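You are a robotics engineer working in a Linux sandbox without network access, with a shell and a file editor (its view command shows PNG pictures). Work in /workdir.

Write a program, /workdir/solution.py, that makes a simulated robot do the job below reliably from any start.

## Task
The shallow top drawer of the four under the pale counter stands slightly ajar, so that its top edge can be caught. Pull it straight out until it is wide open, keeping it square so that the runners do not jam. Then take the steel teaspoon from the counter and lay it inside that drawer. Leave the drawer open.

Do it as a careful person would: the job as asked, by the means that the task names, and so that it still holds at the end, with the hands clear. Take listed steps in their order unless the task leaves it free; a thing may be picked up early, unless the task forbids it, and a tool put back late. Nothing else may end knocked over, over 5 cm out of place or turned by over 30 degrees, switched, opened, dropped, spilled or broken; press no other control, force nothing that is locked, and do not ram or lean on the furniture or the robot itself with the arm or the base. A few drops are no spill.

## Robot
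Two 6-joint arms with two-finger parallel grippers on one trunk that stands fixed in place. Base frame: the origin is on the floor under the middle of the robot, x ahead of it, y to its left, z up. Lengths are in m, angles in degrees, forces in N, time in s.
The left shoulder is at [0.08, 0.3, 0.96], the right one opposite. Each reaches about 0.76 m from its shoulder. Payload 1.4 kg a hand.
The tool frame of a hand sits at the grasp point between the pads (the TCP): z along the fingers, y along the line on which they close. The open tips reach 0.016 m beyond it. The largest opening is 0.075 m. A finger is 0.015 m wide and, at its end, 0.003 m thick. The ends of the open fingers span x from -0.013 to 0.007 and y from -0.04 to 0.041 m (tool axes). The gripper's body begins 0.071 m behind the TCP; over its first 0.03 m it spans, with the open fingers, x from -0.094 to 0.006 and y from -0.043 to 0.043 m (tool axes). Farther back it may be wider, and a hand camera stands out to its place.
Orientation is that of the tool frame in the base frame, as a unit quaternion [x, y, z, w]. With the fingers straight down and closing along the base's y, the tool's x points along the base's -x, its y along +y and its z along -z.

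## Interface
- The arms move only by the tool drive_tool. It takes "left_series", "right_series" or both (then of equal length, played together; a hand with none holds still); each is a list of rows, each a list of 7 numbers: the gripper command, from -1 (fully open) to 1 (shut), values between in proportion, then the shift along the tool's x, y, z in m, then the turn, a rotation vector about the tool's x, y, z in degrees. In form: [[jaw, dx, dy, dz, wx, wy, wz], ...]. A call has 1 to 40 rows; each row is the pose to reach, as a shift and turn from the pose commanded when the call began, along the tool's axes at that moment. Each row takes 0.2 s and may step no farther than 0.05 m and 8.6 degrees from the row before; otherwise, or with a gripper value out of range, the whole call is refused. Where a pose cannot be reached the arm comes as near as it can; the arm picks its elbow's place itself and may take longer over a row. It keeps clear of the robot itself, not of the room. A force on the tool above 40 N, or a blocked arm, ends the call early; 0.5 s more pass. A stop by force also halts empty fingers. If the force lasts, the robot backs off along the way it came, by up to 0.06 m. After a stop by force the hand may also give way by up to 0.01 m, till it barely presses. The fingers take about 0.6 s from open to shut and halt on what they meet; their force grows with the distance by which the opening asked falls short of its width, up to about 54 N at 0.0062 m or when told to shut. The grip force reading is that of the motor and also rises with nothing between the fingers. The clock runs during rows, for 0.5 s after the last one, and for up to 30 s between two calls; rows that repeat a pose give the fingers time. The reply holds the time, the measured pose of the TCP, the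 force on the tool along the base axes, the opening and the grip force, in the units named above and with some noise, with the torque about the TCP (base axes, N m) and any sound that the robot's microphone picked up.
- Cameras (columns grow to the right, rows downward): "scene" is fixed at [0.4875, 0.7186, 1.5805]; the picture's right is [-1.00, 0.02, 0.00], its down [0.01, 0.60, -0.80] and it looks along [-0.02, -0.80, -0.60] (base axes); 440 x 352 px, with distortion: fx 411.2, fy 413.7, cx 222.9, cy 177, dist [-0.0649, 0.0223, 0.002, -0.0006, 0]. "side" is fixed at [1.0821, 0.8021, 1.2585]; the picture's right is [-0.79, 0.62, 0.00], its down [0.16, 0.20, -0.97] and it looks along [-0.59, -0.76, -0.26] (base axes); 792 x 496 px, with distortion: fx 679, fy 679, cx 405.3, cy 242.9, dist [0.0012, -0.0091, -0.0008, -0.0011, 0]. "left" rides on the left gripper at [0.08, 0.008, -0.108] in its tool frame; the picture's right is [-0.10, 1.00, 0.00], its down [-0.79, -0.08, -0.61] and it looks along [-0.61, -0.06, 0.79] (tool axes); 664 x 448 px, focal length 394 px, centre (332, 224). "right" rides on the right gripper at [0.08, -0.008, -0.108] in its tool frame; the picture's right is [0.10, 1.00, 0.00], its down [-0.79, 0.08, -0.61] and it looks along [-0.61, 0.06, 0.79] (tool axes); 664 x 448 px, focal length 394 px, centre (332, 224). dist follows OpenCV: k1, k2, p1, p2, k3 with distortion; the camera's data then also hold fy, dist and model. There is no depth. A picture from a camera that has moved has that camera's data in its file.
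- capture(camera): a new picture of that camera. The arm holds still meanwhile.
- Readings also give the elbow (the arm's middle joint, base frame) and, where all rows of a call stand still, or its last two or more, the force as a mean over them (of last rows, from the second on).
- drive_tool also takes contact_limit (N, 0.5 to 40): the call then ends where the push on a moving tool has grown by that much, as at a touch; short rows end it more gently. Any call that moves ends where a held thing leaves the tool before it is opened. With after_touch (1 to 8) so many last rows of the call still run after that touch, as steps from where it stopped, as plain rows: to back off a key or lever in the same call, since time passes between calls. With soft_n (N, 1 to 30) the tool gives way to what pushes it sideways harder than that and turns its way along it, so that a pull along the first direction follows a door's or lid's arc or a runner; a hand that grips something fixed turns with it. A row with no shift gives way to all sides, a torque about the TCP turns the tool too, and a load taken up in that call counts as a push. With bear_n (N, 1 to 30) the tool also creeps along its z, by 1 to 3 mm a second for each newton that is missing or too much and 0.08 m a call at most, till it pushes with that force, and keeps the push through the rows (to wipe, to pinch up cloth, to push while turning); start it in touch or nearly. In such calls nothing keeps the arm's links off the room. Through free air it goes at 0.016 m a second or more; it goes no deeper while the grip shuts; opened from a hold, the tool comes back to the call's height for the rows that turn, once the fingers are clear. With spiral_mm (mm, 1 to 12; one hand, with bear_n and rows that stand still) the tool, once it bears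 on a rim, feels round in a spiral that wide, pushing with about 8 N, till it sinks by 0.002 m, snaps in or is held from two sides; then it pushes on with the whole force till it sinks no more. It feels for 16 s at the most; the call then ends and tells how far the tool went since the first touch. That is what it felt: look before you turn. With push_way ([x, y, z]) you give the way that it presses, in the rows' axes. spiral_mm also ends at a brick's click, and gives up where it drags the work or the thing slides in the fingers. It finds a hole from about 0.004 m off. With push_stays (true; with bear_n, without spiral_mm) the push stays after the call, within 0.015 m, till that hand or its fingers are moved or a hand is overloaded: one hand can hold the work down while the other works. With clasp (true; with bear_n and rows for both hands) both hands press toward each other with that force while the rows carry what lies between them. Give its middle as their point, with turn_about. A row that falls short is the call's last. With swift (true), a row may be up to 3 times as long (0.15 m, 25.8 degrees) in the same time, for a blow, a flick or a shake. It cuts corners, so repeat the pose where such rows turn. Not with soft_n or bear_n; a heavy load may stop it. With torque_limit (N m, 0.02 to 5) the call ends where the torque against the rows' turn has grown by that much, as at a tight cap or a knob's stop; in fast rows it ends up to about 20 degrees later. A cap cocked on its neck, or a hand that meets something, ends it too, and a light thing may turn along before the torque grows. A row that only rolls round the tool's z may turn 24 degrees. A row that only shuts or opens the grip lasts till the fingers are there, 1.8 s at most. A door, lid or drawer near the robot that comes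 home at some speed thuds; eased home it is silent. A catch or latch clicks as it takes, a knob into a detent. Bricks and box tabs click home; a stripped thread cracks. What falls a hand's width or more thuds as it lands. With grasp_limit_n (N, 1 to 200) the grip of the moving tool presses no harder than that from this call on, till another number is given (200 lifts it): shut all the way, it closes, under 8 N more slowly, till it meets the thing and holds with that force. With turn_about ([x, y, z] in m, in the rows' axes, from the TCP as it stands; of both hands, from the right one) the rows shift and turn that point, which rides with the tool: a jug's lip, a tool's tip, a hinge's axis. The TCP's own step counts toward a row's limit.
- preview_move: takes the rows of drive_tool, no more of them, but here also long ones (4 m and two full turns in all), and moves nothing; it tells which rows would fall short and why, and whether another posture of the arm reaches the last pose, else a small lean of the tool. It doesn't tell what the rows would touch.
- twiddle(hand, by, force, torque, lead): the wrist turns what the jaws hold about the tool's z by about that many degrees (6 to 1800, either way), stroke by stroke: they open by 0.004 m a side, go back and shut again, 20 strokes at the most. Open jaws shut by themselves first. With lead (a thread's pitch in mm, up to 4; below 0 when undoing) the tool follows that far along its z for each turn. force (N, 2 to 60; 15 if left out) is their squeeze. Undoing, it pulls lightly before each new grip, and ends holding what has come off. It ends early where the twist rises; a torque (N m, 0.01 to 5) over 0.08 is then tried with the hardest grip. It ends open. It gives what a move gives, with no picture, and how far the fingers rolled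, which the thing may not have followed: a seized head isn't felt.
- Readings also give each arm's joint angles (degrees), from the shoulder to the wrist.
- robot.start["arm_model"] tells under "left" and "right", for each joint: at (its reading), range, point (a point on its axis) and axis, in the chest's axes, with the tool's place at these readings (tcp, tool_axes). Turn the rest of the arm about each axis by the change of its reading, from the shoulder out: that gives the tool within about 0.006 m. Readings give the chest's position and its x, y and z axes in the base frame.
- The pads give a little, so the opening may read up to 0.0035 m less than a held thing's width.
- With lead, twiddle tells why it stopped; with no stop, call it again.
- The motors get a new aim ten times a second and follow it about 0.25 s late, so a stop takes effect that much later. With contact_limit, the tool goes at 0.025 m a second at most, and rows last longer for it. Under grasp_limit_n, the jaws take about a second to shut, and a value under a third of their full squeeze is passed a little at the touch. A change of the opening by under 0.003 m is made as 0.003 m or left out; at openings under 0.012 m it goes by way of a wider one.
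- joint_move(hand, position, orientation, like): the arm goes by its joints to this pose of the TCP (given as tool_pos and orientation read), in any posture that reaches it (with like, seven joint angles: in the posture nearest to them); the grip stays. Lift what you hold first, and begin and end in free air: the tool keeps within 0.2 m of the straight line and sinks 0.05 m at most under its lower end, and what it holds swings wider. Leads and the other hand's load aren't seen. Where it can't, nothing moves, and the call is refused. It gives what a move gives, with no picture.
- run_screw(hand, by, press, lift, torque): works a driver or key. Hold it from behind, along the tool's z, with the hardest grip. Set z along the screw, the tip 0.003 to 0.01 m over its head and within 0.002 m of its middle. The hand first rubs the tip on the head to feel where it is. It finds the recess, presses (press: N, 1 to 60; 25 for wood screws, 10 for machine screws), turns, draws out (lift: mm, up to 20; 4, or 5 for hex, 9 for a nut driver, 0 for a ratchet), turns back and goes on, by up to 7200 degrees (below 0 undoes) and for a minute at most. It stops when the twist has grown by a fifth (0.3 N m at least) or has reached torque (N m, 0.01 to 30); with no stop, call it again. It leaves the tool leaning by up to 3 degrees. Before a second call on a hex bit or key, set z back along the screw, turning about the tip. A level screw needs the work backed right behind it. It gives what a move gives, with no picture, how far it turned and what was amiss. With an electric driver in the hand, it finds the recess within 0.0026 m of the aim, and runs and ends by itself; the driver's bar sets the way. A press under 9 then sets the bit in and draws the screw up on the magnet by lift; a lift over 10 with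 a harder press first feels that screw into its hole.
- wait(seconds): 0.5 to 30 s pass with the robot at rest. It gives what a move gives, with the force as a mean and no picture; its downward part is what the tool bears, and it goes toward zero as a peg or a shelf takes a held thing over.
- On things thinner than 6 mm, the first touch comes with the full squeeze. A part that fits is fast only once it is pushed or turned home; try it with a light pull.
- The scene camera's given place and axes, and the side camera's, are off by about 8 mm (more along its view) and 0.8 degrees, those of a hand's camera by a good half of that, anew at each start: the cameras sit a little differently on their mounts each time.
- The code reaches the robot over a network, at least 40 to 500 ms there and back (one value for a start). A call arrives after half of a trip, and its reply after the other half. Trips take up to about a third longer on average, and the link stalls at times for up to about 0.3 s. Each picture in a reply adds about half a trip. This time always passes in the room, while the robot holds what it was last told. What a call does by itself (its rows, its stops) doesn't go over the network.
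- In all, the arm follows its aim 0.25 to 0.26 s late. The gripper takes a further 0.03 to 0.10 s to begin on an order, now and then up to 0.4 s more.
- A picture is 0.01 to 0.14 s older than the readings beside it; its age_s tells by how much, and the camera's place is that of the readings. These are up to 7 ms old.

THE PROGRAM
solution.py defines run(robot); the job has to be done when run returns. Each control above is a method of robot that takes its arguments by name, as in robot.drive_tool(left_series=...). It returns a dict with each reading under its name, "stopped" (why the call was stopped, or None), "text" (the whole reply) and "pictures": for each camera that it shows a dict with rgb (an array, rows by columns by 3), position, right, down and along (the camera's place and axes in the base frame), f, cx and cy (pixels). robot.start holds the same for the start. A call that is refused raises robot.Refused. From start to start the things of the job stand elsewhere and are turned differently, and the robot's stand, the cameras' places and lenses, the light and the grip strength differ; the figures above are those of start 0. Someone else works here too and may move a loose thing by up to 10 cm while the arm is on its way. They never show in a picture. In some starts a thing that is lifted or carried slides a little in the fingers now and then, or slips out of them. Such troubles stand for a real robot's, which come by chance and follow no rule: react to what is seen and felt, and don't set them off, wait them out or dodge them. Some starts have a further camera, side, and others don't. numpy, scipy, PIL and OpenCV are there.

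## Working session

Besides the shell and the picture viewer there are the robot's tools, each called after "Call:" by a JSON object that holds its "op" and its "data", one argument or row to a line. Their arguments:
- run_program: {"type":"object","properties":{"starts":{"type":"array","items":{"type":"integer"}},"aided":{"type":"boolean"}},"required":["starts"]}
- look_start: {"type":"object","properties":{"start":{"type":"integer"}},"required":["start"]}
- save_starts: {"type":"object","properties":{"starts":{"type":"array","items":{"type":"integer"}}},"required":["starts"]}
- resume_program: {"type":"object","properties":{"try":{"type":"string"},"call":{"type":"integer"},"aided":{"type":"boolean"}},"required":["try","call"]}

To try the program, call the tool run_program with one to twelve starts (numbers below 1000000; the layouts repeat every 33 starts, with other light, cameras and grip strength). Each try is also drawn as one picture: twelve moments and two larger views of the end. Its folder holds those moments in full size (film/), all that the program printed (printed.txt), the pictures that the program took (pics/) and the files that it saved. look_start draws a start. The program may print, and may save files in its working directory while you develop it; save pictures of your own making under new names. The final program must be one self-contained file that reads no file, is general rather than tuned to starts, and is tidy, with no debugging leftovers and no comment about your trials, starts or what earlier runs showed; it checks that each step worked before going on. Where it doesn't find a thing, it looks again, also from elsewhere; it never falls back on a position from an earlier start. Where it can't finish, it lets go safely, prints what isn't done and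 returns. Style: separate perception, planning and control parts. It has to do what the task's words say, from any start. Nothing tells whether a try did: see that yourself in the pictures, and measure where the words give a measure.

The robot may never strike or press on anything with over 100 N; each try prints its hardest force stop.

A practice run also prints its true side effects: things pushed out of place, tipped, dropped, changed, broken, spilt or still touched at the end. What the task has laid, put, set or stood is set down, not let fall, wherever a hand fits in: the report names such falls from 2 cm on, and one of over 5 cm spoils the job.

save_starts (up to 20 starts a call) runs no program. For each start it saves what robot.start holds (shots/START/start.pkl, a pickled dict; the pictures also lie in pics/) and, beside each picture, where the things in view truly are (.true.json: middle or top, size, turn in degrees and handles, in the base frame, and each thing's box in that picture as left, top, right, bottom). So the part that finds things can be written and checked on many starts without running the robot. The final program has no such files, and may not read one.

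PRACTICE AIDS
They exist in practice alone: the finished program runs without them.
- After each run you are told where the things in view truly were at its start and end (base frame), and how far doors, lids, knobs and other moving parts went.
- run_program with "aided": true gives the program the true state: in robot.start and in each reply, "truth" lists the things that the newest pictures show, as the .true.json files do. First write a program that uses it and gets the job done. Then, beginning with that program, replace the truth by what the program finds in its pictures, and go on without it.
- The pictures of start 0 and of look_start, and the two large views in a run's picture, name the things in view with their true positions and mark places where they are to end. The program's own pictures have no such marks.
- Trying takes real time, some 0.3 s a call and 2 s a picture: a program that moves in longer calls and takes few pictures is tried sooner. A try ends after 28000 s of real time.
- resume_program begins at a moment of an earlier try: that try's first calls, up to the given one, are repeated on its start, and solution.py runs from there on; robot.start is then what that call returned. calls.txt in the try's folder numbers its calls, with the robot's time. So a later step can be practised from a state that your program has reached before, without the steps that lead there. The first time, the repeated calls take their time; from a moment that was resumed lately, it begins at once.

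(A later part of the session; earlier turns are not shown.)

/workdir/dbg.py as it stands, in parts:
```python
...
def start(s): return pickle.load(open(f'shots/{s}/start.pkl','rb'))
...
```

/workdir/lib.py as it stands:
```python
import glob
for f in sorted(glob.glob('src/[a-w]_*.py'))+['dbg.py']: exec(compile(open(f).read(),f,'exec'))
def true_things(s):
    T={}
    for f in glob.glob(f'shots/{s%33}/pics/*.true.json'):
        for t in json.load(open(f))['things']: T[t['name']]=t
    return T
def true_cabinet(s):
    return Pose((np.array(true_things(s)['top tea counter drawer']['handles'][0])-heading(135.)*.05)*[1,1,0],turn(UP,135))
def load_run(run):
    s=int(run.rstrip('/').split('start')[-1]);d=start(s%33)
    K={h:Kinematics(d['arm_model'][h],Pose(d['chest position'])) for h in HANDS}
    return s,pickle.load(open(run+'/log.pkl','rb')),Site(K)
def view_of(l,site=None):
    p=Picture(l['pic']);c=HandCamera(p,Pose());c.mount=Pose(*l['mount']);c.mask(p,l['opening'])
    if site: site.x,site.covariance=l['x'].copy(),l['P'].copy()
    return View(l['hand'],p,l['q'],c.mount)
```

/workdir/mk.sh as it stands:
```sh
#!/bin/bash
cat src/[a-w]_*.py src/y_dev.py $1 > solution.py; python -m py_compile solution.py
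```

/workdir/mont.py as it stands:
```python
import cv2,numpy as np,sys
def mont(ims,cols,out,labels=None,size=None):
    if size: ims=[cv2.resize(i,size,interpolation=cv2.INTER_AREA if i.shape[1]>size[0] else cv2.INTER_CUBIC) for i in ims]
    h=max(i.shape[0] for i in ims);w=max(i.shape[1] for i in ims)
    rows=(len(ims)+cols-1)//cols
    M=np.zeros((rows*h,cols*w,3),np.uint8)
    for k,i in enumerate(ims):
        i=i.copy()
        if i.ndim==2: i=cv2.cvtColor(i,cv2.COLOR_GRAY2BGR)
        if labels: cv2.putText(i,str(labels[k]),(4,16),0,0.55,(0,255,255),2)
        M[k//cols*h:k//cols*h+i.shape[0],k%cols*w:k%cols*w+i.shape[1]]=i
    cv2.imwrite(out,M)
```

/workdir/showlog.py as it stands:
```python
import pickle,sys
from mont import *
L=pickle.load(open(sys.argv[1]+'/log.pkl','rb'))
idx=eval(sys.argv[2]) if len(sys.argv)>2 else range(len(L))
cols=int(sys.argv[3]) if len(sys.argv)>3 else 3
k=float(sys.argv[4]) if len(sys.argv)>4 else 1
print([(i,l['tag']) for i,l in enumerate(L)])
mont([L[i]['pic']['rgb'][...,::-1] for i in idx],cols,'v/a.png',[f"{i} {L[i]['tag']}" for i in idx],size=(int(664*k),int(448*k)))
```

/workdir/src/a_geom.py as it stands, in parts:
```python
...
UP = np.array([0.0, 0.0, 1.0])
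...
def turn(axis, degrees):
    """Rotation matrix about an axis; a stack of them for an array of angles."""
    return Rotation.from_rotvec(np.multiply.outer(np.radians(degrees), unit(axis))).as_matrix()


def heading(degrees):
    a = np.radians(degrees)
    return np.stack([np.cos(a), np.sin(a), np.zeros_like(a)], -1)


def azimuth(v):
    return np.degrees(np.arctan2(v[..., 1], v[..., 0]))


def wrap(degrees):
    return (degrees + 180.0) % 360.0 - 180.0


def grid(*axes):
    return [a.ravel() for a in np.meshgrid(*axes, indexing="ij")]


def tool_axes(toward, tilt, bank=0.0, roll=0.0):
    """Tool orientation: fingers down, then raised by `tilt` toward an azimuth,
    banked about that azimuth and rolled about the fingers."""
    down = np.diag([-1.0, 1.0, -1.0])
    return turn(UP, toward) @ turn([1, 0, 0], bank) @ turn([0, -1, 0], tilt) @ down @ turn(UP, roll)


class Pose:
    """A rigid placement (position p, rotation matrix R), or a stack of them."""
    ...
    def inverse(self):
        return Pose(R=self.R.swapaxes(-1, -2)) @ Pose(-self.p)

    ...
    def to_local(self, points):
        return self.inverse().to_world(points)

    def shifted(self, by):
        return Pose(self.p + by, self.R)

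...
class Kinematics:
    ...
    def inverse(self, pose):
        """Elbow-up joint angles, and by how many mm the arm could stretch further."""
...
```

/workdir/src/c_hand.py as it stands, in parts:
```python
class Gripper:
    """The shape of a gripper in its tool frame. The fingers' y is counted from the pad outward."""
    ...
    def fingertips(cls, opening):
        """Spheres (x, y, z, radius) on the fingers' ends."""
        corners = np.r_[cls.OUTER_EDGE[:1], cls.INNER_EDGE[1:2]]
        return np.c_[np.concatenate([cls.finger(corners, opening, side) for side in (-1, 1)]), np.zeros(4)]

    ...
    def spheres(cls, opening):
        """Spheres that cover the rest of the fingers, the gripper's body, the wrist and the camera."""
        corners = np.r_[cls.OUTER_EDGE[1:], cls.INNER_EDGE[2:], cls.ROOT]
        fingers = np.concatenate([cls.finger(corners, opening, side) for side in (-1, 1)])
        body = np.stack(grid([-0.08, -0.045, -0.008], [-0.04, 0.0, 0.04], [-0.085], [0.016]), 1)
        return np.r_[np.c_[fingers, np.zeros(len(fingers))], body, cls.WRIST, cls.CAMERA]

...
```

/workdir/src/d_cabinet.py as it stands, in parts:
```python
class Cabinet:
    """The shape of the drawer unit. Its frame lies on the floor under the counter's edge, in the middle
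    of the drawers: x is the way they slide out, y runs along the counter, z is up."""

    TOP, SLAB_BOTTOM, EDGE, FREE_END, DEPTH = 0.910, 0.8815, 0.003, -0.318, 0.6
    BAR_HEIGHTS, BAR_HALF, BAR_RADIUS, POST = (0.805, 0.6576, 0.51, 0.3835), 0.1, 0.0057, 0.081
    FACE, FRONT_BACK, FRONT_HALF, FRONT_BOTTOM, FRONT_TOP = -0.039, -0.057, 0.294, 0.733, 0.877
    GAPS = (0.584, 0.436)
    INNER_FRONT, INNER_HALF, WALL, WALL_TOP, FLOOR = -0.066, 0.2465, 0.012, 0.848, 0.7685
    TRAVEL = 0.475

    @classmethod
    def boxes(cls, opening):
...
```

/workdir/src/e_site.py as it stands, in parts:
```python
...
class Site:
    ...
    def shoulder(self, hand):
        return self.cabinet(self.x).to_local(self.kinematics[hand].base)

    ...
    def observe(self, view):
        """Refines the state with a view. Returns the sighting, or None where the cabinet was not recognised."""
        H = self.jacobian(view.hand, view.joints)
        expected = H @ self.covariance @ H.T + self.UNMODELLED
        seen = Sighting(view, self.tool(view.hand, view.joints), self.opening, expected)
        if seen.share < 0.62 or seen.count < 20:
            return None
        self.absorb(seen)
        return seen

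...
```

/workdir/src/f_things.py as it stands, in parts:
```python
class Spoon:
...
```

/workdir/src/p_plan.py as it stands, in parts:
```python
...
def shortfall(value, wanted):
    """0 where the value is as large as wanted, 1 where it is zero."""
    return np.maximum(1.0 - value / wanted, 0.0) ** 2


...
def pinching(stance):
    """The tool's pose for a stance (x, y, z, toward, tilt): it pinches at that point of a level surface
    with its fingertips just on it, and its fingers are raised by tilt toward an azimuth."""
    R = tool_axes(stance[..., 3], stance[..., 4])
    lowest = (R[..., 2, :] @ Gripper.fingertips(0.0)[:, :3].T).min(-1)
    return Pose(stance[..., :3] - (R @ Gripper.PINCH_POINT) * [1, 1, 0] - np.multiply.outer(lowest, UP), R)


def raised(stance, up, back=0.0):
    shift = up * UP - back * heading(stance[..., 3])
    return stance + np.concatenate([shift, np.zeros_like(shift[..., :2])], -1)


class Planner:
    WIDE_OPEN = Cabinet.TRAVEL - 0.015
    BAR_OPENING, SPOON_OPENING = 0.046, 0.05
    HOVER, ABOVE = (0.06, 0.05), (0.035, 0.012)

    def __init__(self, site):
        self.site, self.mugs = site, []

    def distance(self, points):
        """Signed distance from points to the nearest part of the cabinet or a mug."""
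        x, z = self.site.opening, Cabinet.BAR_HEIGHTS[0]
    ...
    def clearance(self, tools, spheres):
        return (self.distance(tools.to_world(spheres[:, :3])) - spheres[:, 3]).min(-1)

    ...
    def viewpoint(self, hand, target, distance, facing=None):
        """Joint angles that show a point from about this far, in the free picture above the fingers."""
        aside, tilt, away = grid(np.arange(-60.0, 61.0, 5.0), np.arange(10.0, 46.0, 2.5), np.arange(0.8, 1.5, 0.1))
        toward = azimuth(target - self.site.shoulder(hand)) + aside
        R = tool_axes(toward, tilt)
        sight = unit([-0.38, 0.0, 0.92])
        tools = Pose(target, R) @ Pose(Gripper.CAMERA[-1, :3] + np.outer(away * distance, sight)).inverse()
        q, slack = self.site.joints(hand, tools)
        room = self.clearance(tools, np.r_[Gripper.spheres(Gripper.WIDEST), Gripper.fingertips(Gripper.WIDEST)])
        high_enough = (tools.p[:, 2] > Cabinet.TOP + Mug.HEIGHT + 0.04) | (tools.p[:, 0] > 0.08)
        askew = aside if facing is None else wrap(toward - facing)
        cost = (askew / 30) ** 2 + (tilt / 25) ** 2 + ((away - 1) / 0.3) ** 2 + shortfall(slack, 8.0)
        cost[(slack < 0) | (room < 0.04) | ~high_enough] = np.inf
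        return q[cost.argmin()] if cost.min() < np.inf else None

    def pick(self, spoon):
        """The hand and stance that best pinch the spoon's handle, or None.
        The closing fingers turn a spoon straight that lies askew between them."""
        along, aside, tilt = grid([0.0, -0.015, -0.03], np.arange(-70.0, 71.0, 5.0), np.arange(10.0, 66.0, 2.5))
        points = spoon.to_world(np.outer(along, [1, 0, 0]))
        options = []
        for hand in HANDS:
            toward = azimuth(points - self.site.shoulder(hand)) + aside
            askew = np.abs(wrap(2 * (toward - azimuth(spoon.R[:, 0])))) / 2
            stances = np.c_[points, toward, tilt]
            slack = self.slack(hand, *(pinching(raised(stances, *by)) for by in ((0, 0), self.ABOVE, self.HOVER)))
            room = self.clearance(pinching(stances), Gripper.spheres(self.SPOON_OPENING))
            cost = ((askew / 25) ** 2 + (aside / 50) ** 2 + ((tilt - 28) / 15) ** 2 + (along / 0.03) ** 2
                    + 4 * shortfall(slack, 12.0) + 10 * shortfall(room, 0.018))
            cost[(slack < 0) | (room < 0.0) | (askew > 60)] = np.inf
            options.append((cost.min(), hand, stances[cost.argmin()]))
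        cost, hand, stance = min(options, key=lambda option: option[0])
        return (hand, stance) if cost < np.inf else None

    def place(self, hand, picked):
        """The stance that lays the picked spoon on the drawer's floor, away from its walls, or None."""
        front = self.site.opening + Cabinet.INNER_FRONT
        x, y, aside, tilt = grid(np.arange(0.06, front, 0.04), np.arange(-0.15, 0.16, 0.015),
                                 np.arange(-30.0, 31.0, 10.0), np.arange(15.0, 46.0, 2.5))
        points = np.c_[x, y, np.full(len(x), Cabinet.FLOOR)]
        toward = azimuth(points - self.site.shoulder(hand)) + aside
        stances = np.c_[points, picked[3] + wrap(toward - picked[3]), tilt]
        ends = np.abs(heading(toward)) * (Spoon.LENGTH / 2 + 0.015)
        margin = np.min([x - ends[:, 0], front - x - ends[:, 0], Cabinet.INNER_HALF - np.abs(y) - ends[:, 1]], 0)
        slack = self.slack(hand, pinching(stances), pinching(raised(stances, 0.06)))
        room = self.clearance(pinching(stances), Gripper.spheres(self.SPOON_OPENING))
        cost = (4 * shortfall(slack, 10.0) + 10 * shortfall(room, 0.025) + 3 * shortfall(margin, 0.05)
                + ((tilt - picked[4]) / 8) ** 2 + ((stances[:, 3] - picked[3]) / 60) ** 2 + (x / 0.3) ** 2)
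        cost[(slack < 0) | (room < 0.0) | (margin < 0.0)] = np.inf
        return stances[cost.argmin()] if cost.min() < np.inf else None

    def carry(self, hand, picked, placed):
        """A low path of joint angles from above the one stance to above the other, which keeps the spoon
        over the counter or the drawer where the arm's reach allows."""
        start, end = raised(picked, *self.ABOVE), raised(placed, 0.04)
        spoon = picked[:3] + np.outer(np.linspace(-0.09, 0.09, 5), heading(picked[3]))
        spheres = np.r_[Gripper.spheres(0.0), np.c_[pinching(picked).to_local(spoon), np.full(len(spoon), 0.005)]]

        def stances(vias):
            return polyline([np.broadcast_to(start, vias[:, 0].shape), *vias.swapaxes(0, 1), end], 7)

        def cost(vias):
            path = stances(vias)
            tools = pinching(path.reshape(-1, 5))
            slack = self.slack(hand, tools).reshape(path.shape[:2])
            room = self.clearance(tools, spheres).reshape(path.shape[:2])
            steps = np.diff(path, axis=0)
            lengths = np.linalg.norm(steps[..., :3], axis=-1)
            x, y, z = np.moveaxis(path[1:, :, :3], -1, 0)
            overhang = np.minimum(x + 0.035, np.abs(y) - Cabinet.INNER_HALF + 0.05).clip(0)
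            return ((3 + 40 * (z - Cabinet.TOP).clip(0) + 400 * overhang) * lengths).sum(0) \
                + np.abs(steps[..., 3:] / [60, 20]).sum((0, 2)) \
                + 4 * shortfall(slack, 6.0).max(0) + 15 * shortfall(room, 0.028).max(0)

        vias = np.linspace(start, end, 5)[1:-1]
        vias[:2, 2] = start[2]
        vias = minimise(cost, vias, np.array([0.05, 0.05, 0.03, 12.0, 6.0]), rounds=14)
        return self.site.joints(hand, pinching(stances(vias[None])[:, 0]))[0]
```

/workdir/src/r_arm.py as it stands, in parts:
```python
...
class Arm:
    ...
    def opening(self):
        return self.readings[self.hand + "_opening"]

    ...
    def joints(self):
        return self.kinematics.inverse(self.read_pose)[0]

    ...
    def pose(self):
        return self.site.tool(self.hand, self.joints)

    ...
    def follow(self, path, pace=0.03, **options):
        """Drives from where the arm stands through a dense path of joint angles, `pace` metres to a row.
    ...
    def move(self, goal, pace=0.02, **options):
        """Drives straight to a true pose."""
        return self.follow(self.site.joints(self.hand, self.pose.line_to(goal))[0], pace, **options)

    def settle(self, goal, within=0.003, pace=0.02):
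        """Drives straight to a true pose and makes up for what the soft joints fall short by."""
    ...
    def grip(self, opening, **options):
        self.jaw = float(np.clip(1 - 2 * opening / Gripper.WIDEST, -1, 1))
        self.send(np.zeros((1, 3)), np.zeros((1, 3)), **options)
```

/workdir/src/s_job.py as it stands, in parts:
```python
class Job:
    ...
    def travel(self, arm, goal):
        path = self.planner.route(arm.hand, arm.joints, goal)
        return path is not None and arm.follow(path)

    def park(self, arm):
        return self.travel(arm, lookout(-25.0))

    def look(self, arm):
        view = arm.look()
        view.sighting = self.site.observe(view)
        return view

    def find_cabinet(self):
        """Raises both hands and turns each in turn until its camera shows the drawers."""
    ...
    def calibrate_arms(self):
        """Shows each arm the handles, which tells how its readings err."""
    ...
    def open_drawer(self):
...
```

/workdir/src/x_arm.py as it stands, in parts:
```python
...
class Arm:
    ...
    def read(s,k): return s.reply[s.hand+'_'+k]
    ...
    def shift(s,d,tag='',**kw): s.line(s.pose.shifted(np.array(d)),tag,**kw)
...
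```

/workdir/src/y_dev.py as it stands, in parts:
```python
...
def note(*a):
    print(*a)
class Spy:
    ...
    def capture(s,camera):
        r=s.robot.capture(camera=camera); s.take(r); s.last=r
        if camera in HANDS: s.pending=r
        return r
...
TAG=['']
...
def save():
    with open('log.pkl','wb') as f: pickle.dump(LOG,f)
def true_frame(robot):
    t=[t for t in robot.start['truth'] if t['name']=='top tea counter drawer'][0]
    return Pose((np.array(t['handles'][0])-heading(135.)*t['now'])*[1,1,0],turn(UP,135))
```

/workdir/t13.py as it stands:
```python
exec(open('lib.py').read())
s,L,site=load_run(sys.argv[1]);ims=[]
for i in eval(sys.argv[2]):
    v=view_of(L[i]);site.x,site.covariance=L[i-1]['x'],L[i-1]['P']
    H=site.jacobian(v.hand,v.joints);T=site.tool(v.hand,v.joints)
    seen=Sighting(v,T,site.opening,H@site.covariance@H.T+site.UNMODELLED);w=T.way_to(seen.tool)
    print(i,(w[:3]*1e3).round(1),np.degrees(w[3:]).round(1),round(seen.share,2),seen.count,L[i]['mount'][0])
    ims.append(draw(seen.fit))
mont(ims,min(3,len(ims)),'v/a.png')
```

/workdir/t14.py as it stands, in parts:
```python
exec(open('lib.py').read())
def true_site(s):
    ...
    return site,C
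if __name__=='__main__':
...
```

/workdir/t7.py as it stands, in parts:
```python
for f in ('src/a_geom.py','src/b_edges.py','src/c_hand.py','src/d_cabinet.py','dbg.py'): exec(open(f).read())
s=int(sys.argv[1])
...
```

```bash
cd /workdir; python - <<'E'
p='src/d_cabinet.py';s=open(p).read()
a=s.index("    TOP, SLAB");b=s.index("    TRAVEL")
s=s[:a]+"""    TOP, SLAB_BOTTOM, EDGE, FREE_END, DEPTH = 0.910, 0.8815, 0.0014, -0.3136, 0.6
    BAR_HEIGHTS, BAR_HALF, BAR_RADIUS, POST = (0.805, 0.6583, 0.5114, 0.3858), 0.0998, 0.0056, 0.0804
    FACE, FRONT_BACK, FRONT_HALF, FRONT_BOTTOM, FRONT_TOP = -0.0386, -0.0568, 0.2918, 0.7333, 0.8771
    GAPS = (0.585, 0.438)
    INNER_FRONT, INNER_HALF, WALL, WALL_TOP, FLOOR = -0.066, 0.2444, 0.0118, 0.8483, 0.7697
"""+s[b:]
open(p,'w').write(s)
E
python showlog.py runs/006_start7 "[0]" ; python t13.py runs/006_start7 "[8,9,10,11,12,13]"
```

```text
[(0, ''), (1, ''), (2, 'cal'), (3, 'cal'), (4, 'cal'), (5, 'cal'), (6, 'pull'), (7, 'pull'), (8, 'pull'), (9, 'over'), (10, 'over'), (11, 'hover'), (12, 'hover'), (13, 'hover'), (14, 'hover'), (15, 'grasp'), (16, 'grasp'), (17, 'grasp'), (18, 'held')]
8 [ 0.  -0.2 -0.2] [ 0. -0.  0.] 0.02 1 [ 0.076   0.0053 -0.1064]
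9 [ 1.5 -1.1 -0.7] [ 0.  -0.  -0.2] 0.62 51 [ 0.0761 -0.0104 -0.11  ]
10 [-0.1 -0.3  0.5] [-0.1  0.   0.1] 0.59 34 [ 0.0761 -0.0104 -0.11  ]
11 [ 0.3 -0.  -0.5] [ 0.1 -0.1  0.2] 0.79 41 [ 0.0761 -0.0104 -0.11  ]
12 [ 0.5 -0.5 -0.3] [ 0.1 -0.1  0.1] 0.67 46 [ 0.0761 -0.0104 -0.11  ]
13 [ 1.2  0.2 -0. ] [0. 0. 0.] 0.6 27 [ 0.0761 -0.0104 -0.11  ]
```

View /workdir/v/a.png

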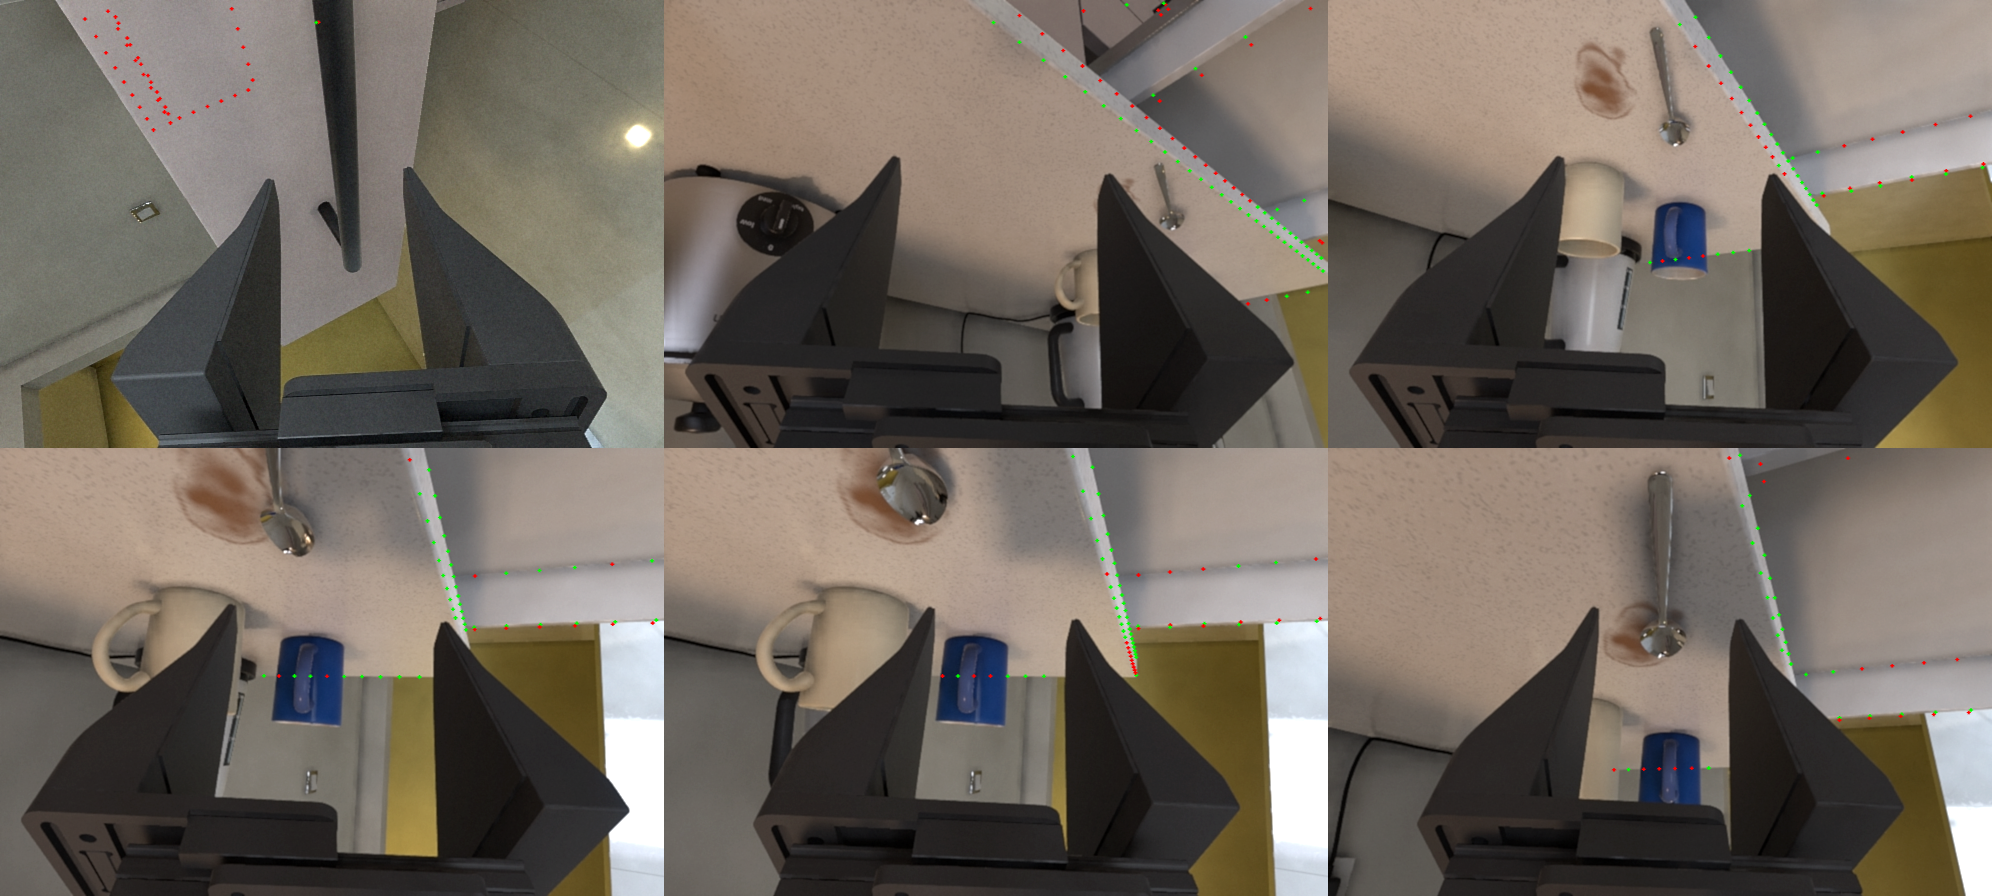

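```bash
cd /workdir; python - <<'E'
p='src/e_site.py';s=open(p).read()
s=s.replace("seen.share < 0.62","seen.share < 0.55")
open(p,'w').write(s)
p='src/p_plan.py';s=open(p).read()
s=s.replace('''    """The tool's pose for a stance (x, y, z, toward, tilt): it pinches at that point of a level surface
    with its fingertips just on it, and its fingers are raised by tilt toward an azimuth."""
    R = tool_axes(stance[..., 3], stance[..., 4])
    lowest = (R[..., 2, :] @ Gripper.fingertips(0.0)[:, :3].T).min(-1)
''','''    """The tool's pose for a stance (x, y, z, toward, tilt, bank): turned as by tool_axes, it pinches
    at that point of a level surface, with its fingertips just on it."""
    R = tool_axes(stance[..., 3], stance[..., 4], stance[..., 5])
    lowest = (R[..., 2, :] @ Gripper.fingertips(0.01)[:, :3].T).min(-1)
''')
s=s.replace("np.zeros_like(shift[..., :2])","np.zeros_like(shift)")
s=s.replace("Gripper.CAMERA[-1, :3] + np.outer","Gripper.LENS + np.outer")
s=s.replace("stances = np.c_[points, toward, tilt]\n","stances = np.c_[points, toward, tilt, np.zeros(len(tilt))]\n")
a=s.index("    def place(");b=s.index("    def carry(")
s=s[:a]+'''    def place(self, hand, picked):
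        """The stance that lays the picked spoon on the drawer's floor, away from its walls, or None."""
        front = self.site.opening + Cabinet.INNER_FRONT
        x, y, aside, tilt, bank = grid(np.arange(0.1, front, 0.04), np.arange(-0.15, 0.16, 0.015),
                                       np.arange(-60.0, 61.0, 15.0), np.arange(15.0, 46.0, 5.0), [-15.0, 0.0, 15.0])
        points = np.c_[x, y, np.full(len(x), Cabinet.FLOOR)]
        toward = picked[3] + wrap(azimuth(points - self.site.shoulder(hand)) + aside - picked[3])
        stances = np.c_[points, toward, tilt, bank]
        ends = np.abs(heading(toward)) * (Spoon.LENGTH / 2 + 0.02)
        margin = np.min([x - ends[:, 0], front - x - ends[:, 0], Cabinet.INNER_HALF - np.abs(y) - ends[:, 1]], 0)
        slack = self.slack(hand, pinching(stances), pinching(raised(stances, 0.06)))
        possible = (slack > 0) & (margin > 0)
        room = np.zeros(len(x))
        room[possible] = self.clearance(pinching(stances[possible]), Gripper.spheres(self.RELEASE_OPENING))
        cost = (4 * shortfall(slack, 10.0) + 20 * shortfall(room, 0.025) + 3 * shortfall(margin, 0.05)
                + ((tilt - picked[4]) / 12) ** 2 + ((toward - picked[3]) / 70) ** 2 + (bank / 20) ** 2 + (x / 0.4) ** 2)
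        cost[room <= 0.0] = np.inf
        return stances[cost.argmin()] if cost.min() < np.inf else None

'''+s[b:]
s=s.replace("BAR_OPENING, SPOON_OPENING = 0.046, 0.05","BAR_OPENING, SPOON_OPENING, RELEASE_OPENING = 0.046, 0.05, 0.03")
s=s.replace("path.reshape(-1, 5)","path.reshape(-1, 6)").replace("steps[..., 3:] / [60, 20]","steps[..., 3:] / [60, 20, 20]").replace("0.03, 12.0, 6.0])","0.03, 12.0, 6.0, 4.0])")
open(p,'w').write(s)
E
time python t14.py "[24,30,31,0,6,21,12,20]"
```

```text
24 pick [ -0.062   0.45    0.91  -96.91   27.5     0.   ] skew 8.0 place [   0.22     0.135    0.77  -154.251   40.      15.   ] slack 6.3 room 0.019 0.2 2.0
      [[-0.06, 0.467, 0.962], [-0.062, 0.342, 0.965], [-0.015, 0.215, 0.956], [0.153, 0.155, 0.916]] [28. 29. 41. 42.]
30 pick [  -0.05     0.477    0.91  -137.826   27.5      0.   ] skew 0.0 place [   0.14     0.135    0.77  -167.146   25.      15.   ] slack 6.7 room 0.046 0.3 1.9
      [[-0.037, 0.489, 0.962], [-0.044, 0.347, 0.974], [0.016, 0.219, 0.964], [0.156, 0.152, 0.941]] [28. 28. 33. 33.]
31 pick [  -0.038    0.227    0.91  -111.417   37.5      0.   ] skew 10.0 place [   0.14     0.135    0.77  -152.116   40.       0.   ] slack 5.9 room 0.023 0.4 1.6
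      [[-0.032, 0.244, 0.961], [-0.006, 0.196, 0.955], [0.1, 0.179, 0.947], [0.134, 0.138, 0.894]] [38. 40. 40. 40.]
0 pick [  -0.061    0.234    0.91  -176.673   40.       0.   ] skew 44.0 place [   0.14     0.15     0.77  -169.119   35.       0.   ] slack 7.7 room 0.053 0.4 1.5
      [[-0.042, 0.235, 0.961], [0.002, 0.196, 0.961], [0.113, 0.186, 0.963], [0.178, 0.173, 0.873]] [40. 40. 38. 38.]
6 pick [  -0.048    0.074    0.91  -149.307   50.       0.   ] skew 31.0 place [   0.14     0.03     0.77  -152.013   45.       0.   ] slack 9.1 room 0.052 0.4 1.4
      [[-0.03, 0.084, 0.96], [0.052, 0.094, 0.961], [0.11, 0.091, 0.956], [0.154, 0.053, 0.843]] [50. 50. 49. 46.]
21 pick [  -0.067    0.139    0.91  -115.394   47.5      0.   ] skew 54.0 place [   0.14     0.12     0.77  -147.148   40.       0.   ] slack 4.1 room 0.027 0.3 2.0
      [[-0.058, 0.157, 0.96], [0.06, 0.155, 0.957], [0.089, 0.156, 0.947], [0.128, 0.137, 0.891]] [47. 47. 46. 43.]
12 pick [  -0.094    0.245    0.91  -100.564   27.5      0.   ] skew 6.0 place [   0.1      0.045    0.77  -101.663   25.       0.   ] slack 16.0 room 0.044 0.5 1.5
      [[-0.091, 0.261, 0.962], [-0.009, 0.186, 0.966], [0.04, 0.146, 0.958], [0.101, 0.079, 0.867]] [27. 27. 26. 26.]
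20 pick [  -0.062    0.483    0.91  -112.019   27.5      0.   ] skew 8.0 place [   0.14     0.075    0.77  -117.244   30.       0.   ] slack 11.7 room 0.04 0.4 1.4
      [[-0.056, 0.499, 0.962], [-0.047, 0.272, 0.959], [-0.021, 0.199, 0.975], [0.159, 0.129, 0.922]] [27. 28. 30. 30.]
real	0m17.157s
user	0m12.713s
sys	0m1.561s
```

```bash
cd /workdir; cat > e5.py <<'E'
def run(robot):
    robot=Spy(robot);C=true_frame(robot)
    job=robot.job=Job(robot);P=job.planner;site=job.site;S=[]
    def spoon():
        t=TRUTH['teaspoon'];return C.inverse()@Pose(np.array(t['centre'])*[1,1,0]+UP*(.91 if t['centre'][2]>.88 else Cabinet.FLOOR),turn(UP,t['yaw']))
    def say(*a): S.append(' '.join(str(x) for x in a));note(*a)
    def tr():
        t=TRUTH['teaspoon'];return C.to_local(t['centre']).round(3),wrap(t['yaw']-135),t['tilt'],t['foot_top_z']
    try:
        VERBOSE[0]=False
        job.find_cabinet();TAG[0]='cal';job.calibrate_arms();TAG[0]='pull';job.open_drawer()
        say('opening',site.opening.round(4),TRUTH['top tea counter drawer']['now'])
        arm=job.arms['right'];TAG[0]='over'
        for x,y in ((-.08,.42),(-.2,.25),(-.08,.15)):
            q=P.viewpoint('right',np.array([x,y,.91]),.38)
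            if q is not None and job.travel(arm,q): job.look(arm)
        if 'mug' in TRUTH: P.mugs=[C.to_local(TRUTH['mug']['centre'])*[1,1,0]+UP*.91]
        VERBOSE[0]=True
        for attempt in range(2):
          TAG[0]='hover'
          for k in range(4):
            sp=spoon();pick=P.pick(sp)
            say('spoon',sp.p.round(3),azimuth(sp.R[:,0]).round(),'r',np.linalg.norm((sp.p-site.shoulder('right'))[:2]).round(3),pick and pick[1][3:5].round(),pick and (abs(wrap(2*(pick[1][3]-azimuth(sp.R[:,0]))))/2).round())
            if pick is None: return
            arm,st=job.arms[pick[0]],pick[1]
            arm.grip(P.SPOON_OPENING)
            job.travel(arm,site.joints(arm.hand,pinching(raised(st,*P.HOVER)))[0]);job.look(arm);robot.capture('scene')
            if np.linalg.norm(spoon().p-sp.p)>.005: continue
            arm.settle(pinching(raised(st,*P.ABOVE)));TAG[0]='above';job.look(arm)
            if np.linalg.norm(spoon().p-sp.p)<.005: break
          TAG[0]='grasp';note('goal',pinching(st).p)
          arm.settle(pinching(raised(st,-.002)),pace=.008);job.look(arm)
          arm.grip(0);job.look(arm);say('gripped',arm.opening,*tr())
          TAG[0]='held';arm.settle(pinching(raised(st,*P.ABOVE)),.008,pace=.008);job.look(arm);say('lifted',arm.opening,*tr())
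          if arm.opening<.001: continue
          pl=P.place(arm.hand,st);say('place',pl.round(3))
          ok=arm.follow(P.carry(arm.hand,st,pl),pace=.02);job.look(arm);say('carried',ok,arm.opening,*tr())
          if arm.opening<.001: robot.capture('scene');arm.move(arm.pose.shifted(UP*.05));continue
          arm.settle(pinching(raised(pl,.02)),.005);arm.settle(pinching(raised(pl,-.002)),pace=.006);job.look(arm);say('down',arm.opening,*tr())
          if 'side' in robot.start['pictures']: robot.capture('side')
          arm.grip(P.RELEASE_OPENING);TAG[0]='laid';arm.move(pinching(raised(pl,.06)));job.look(arm);say('laid',*tr())
          q=P.viewpoint(arm.hand,pl[:3],.35)
          if q is not None and job.travel(arm,q): job.look(arm)
          break
        job.park(arm)
    finally:
        save();print('\n'*40);print('\n'.join(S))
E
./mk.sh e5.py; grep -n "high_enough" src/p_plan.py
```

```text
106:        high_enough = (tools.p[:, 2] > Cabinet.TOP + Mug.HEIGHT + 0.04) | (tools.p[:, 0] > 0.08)
109:        cost[(slack < 0) | (room < 0.04) | ~high_enough] = np.inf
```

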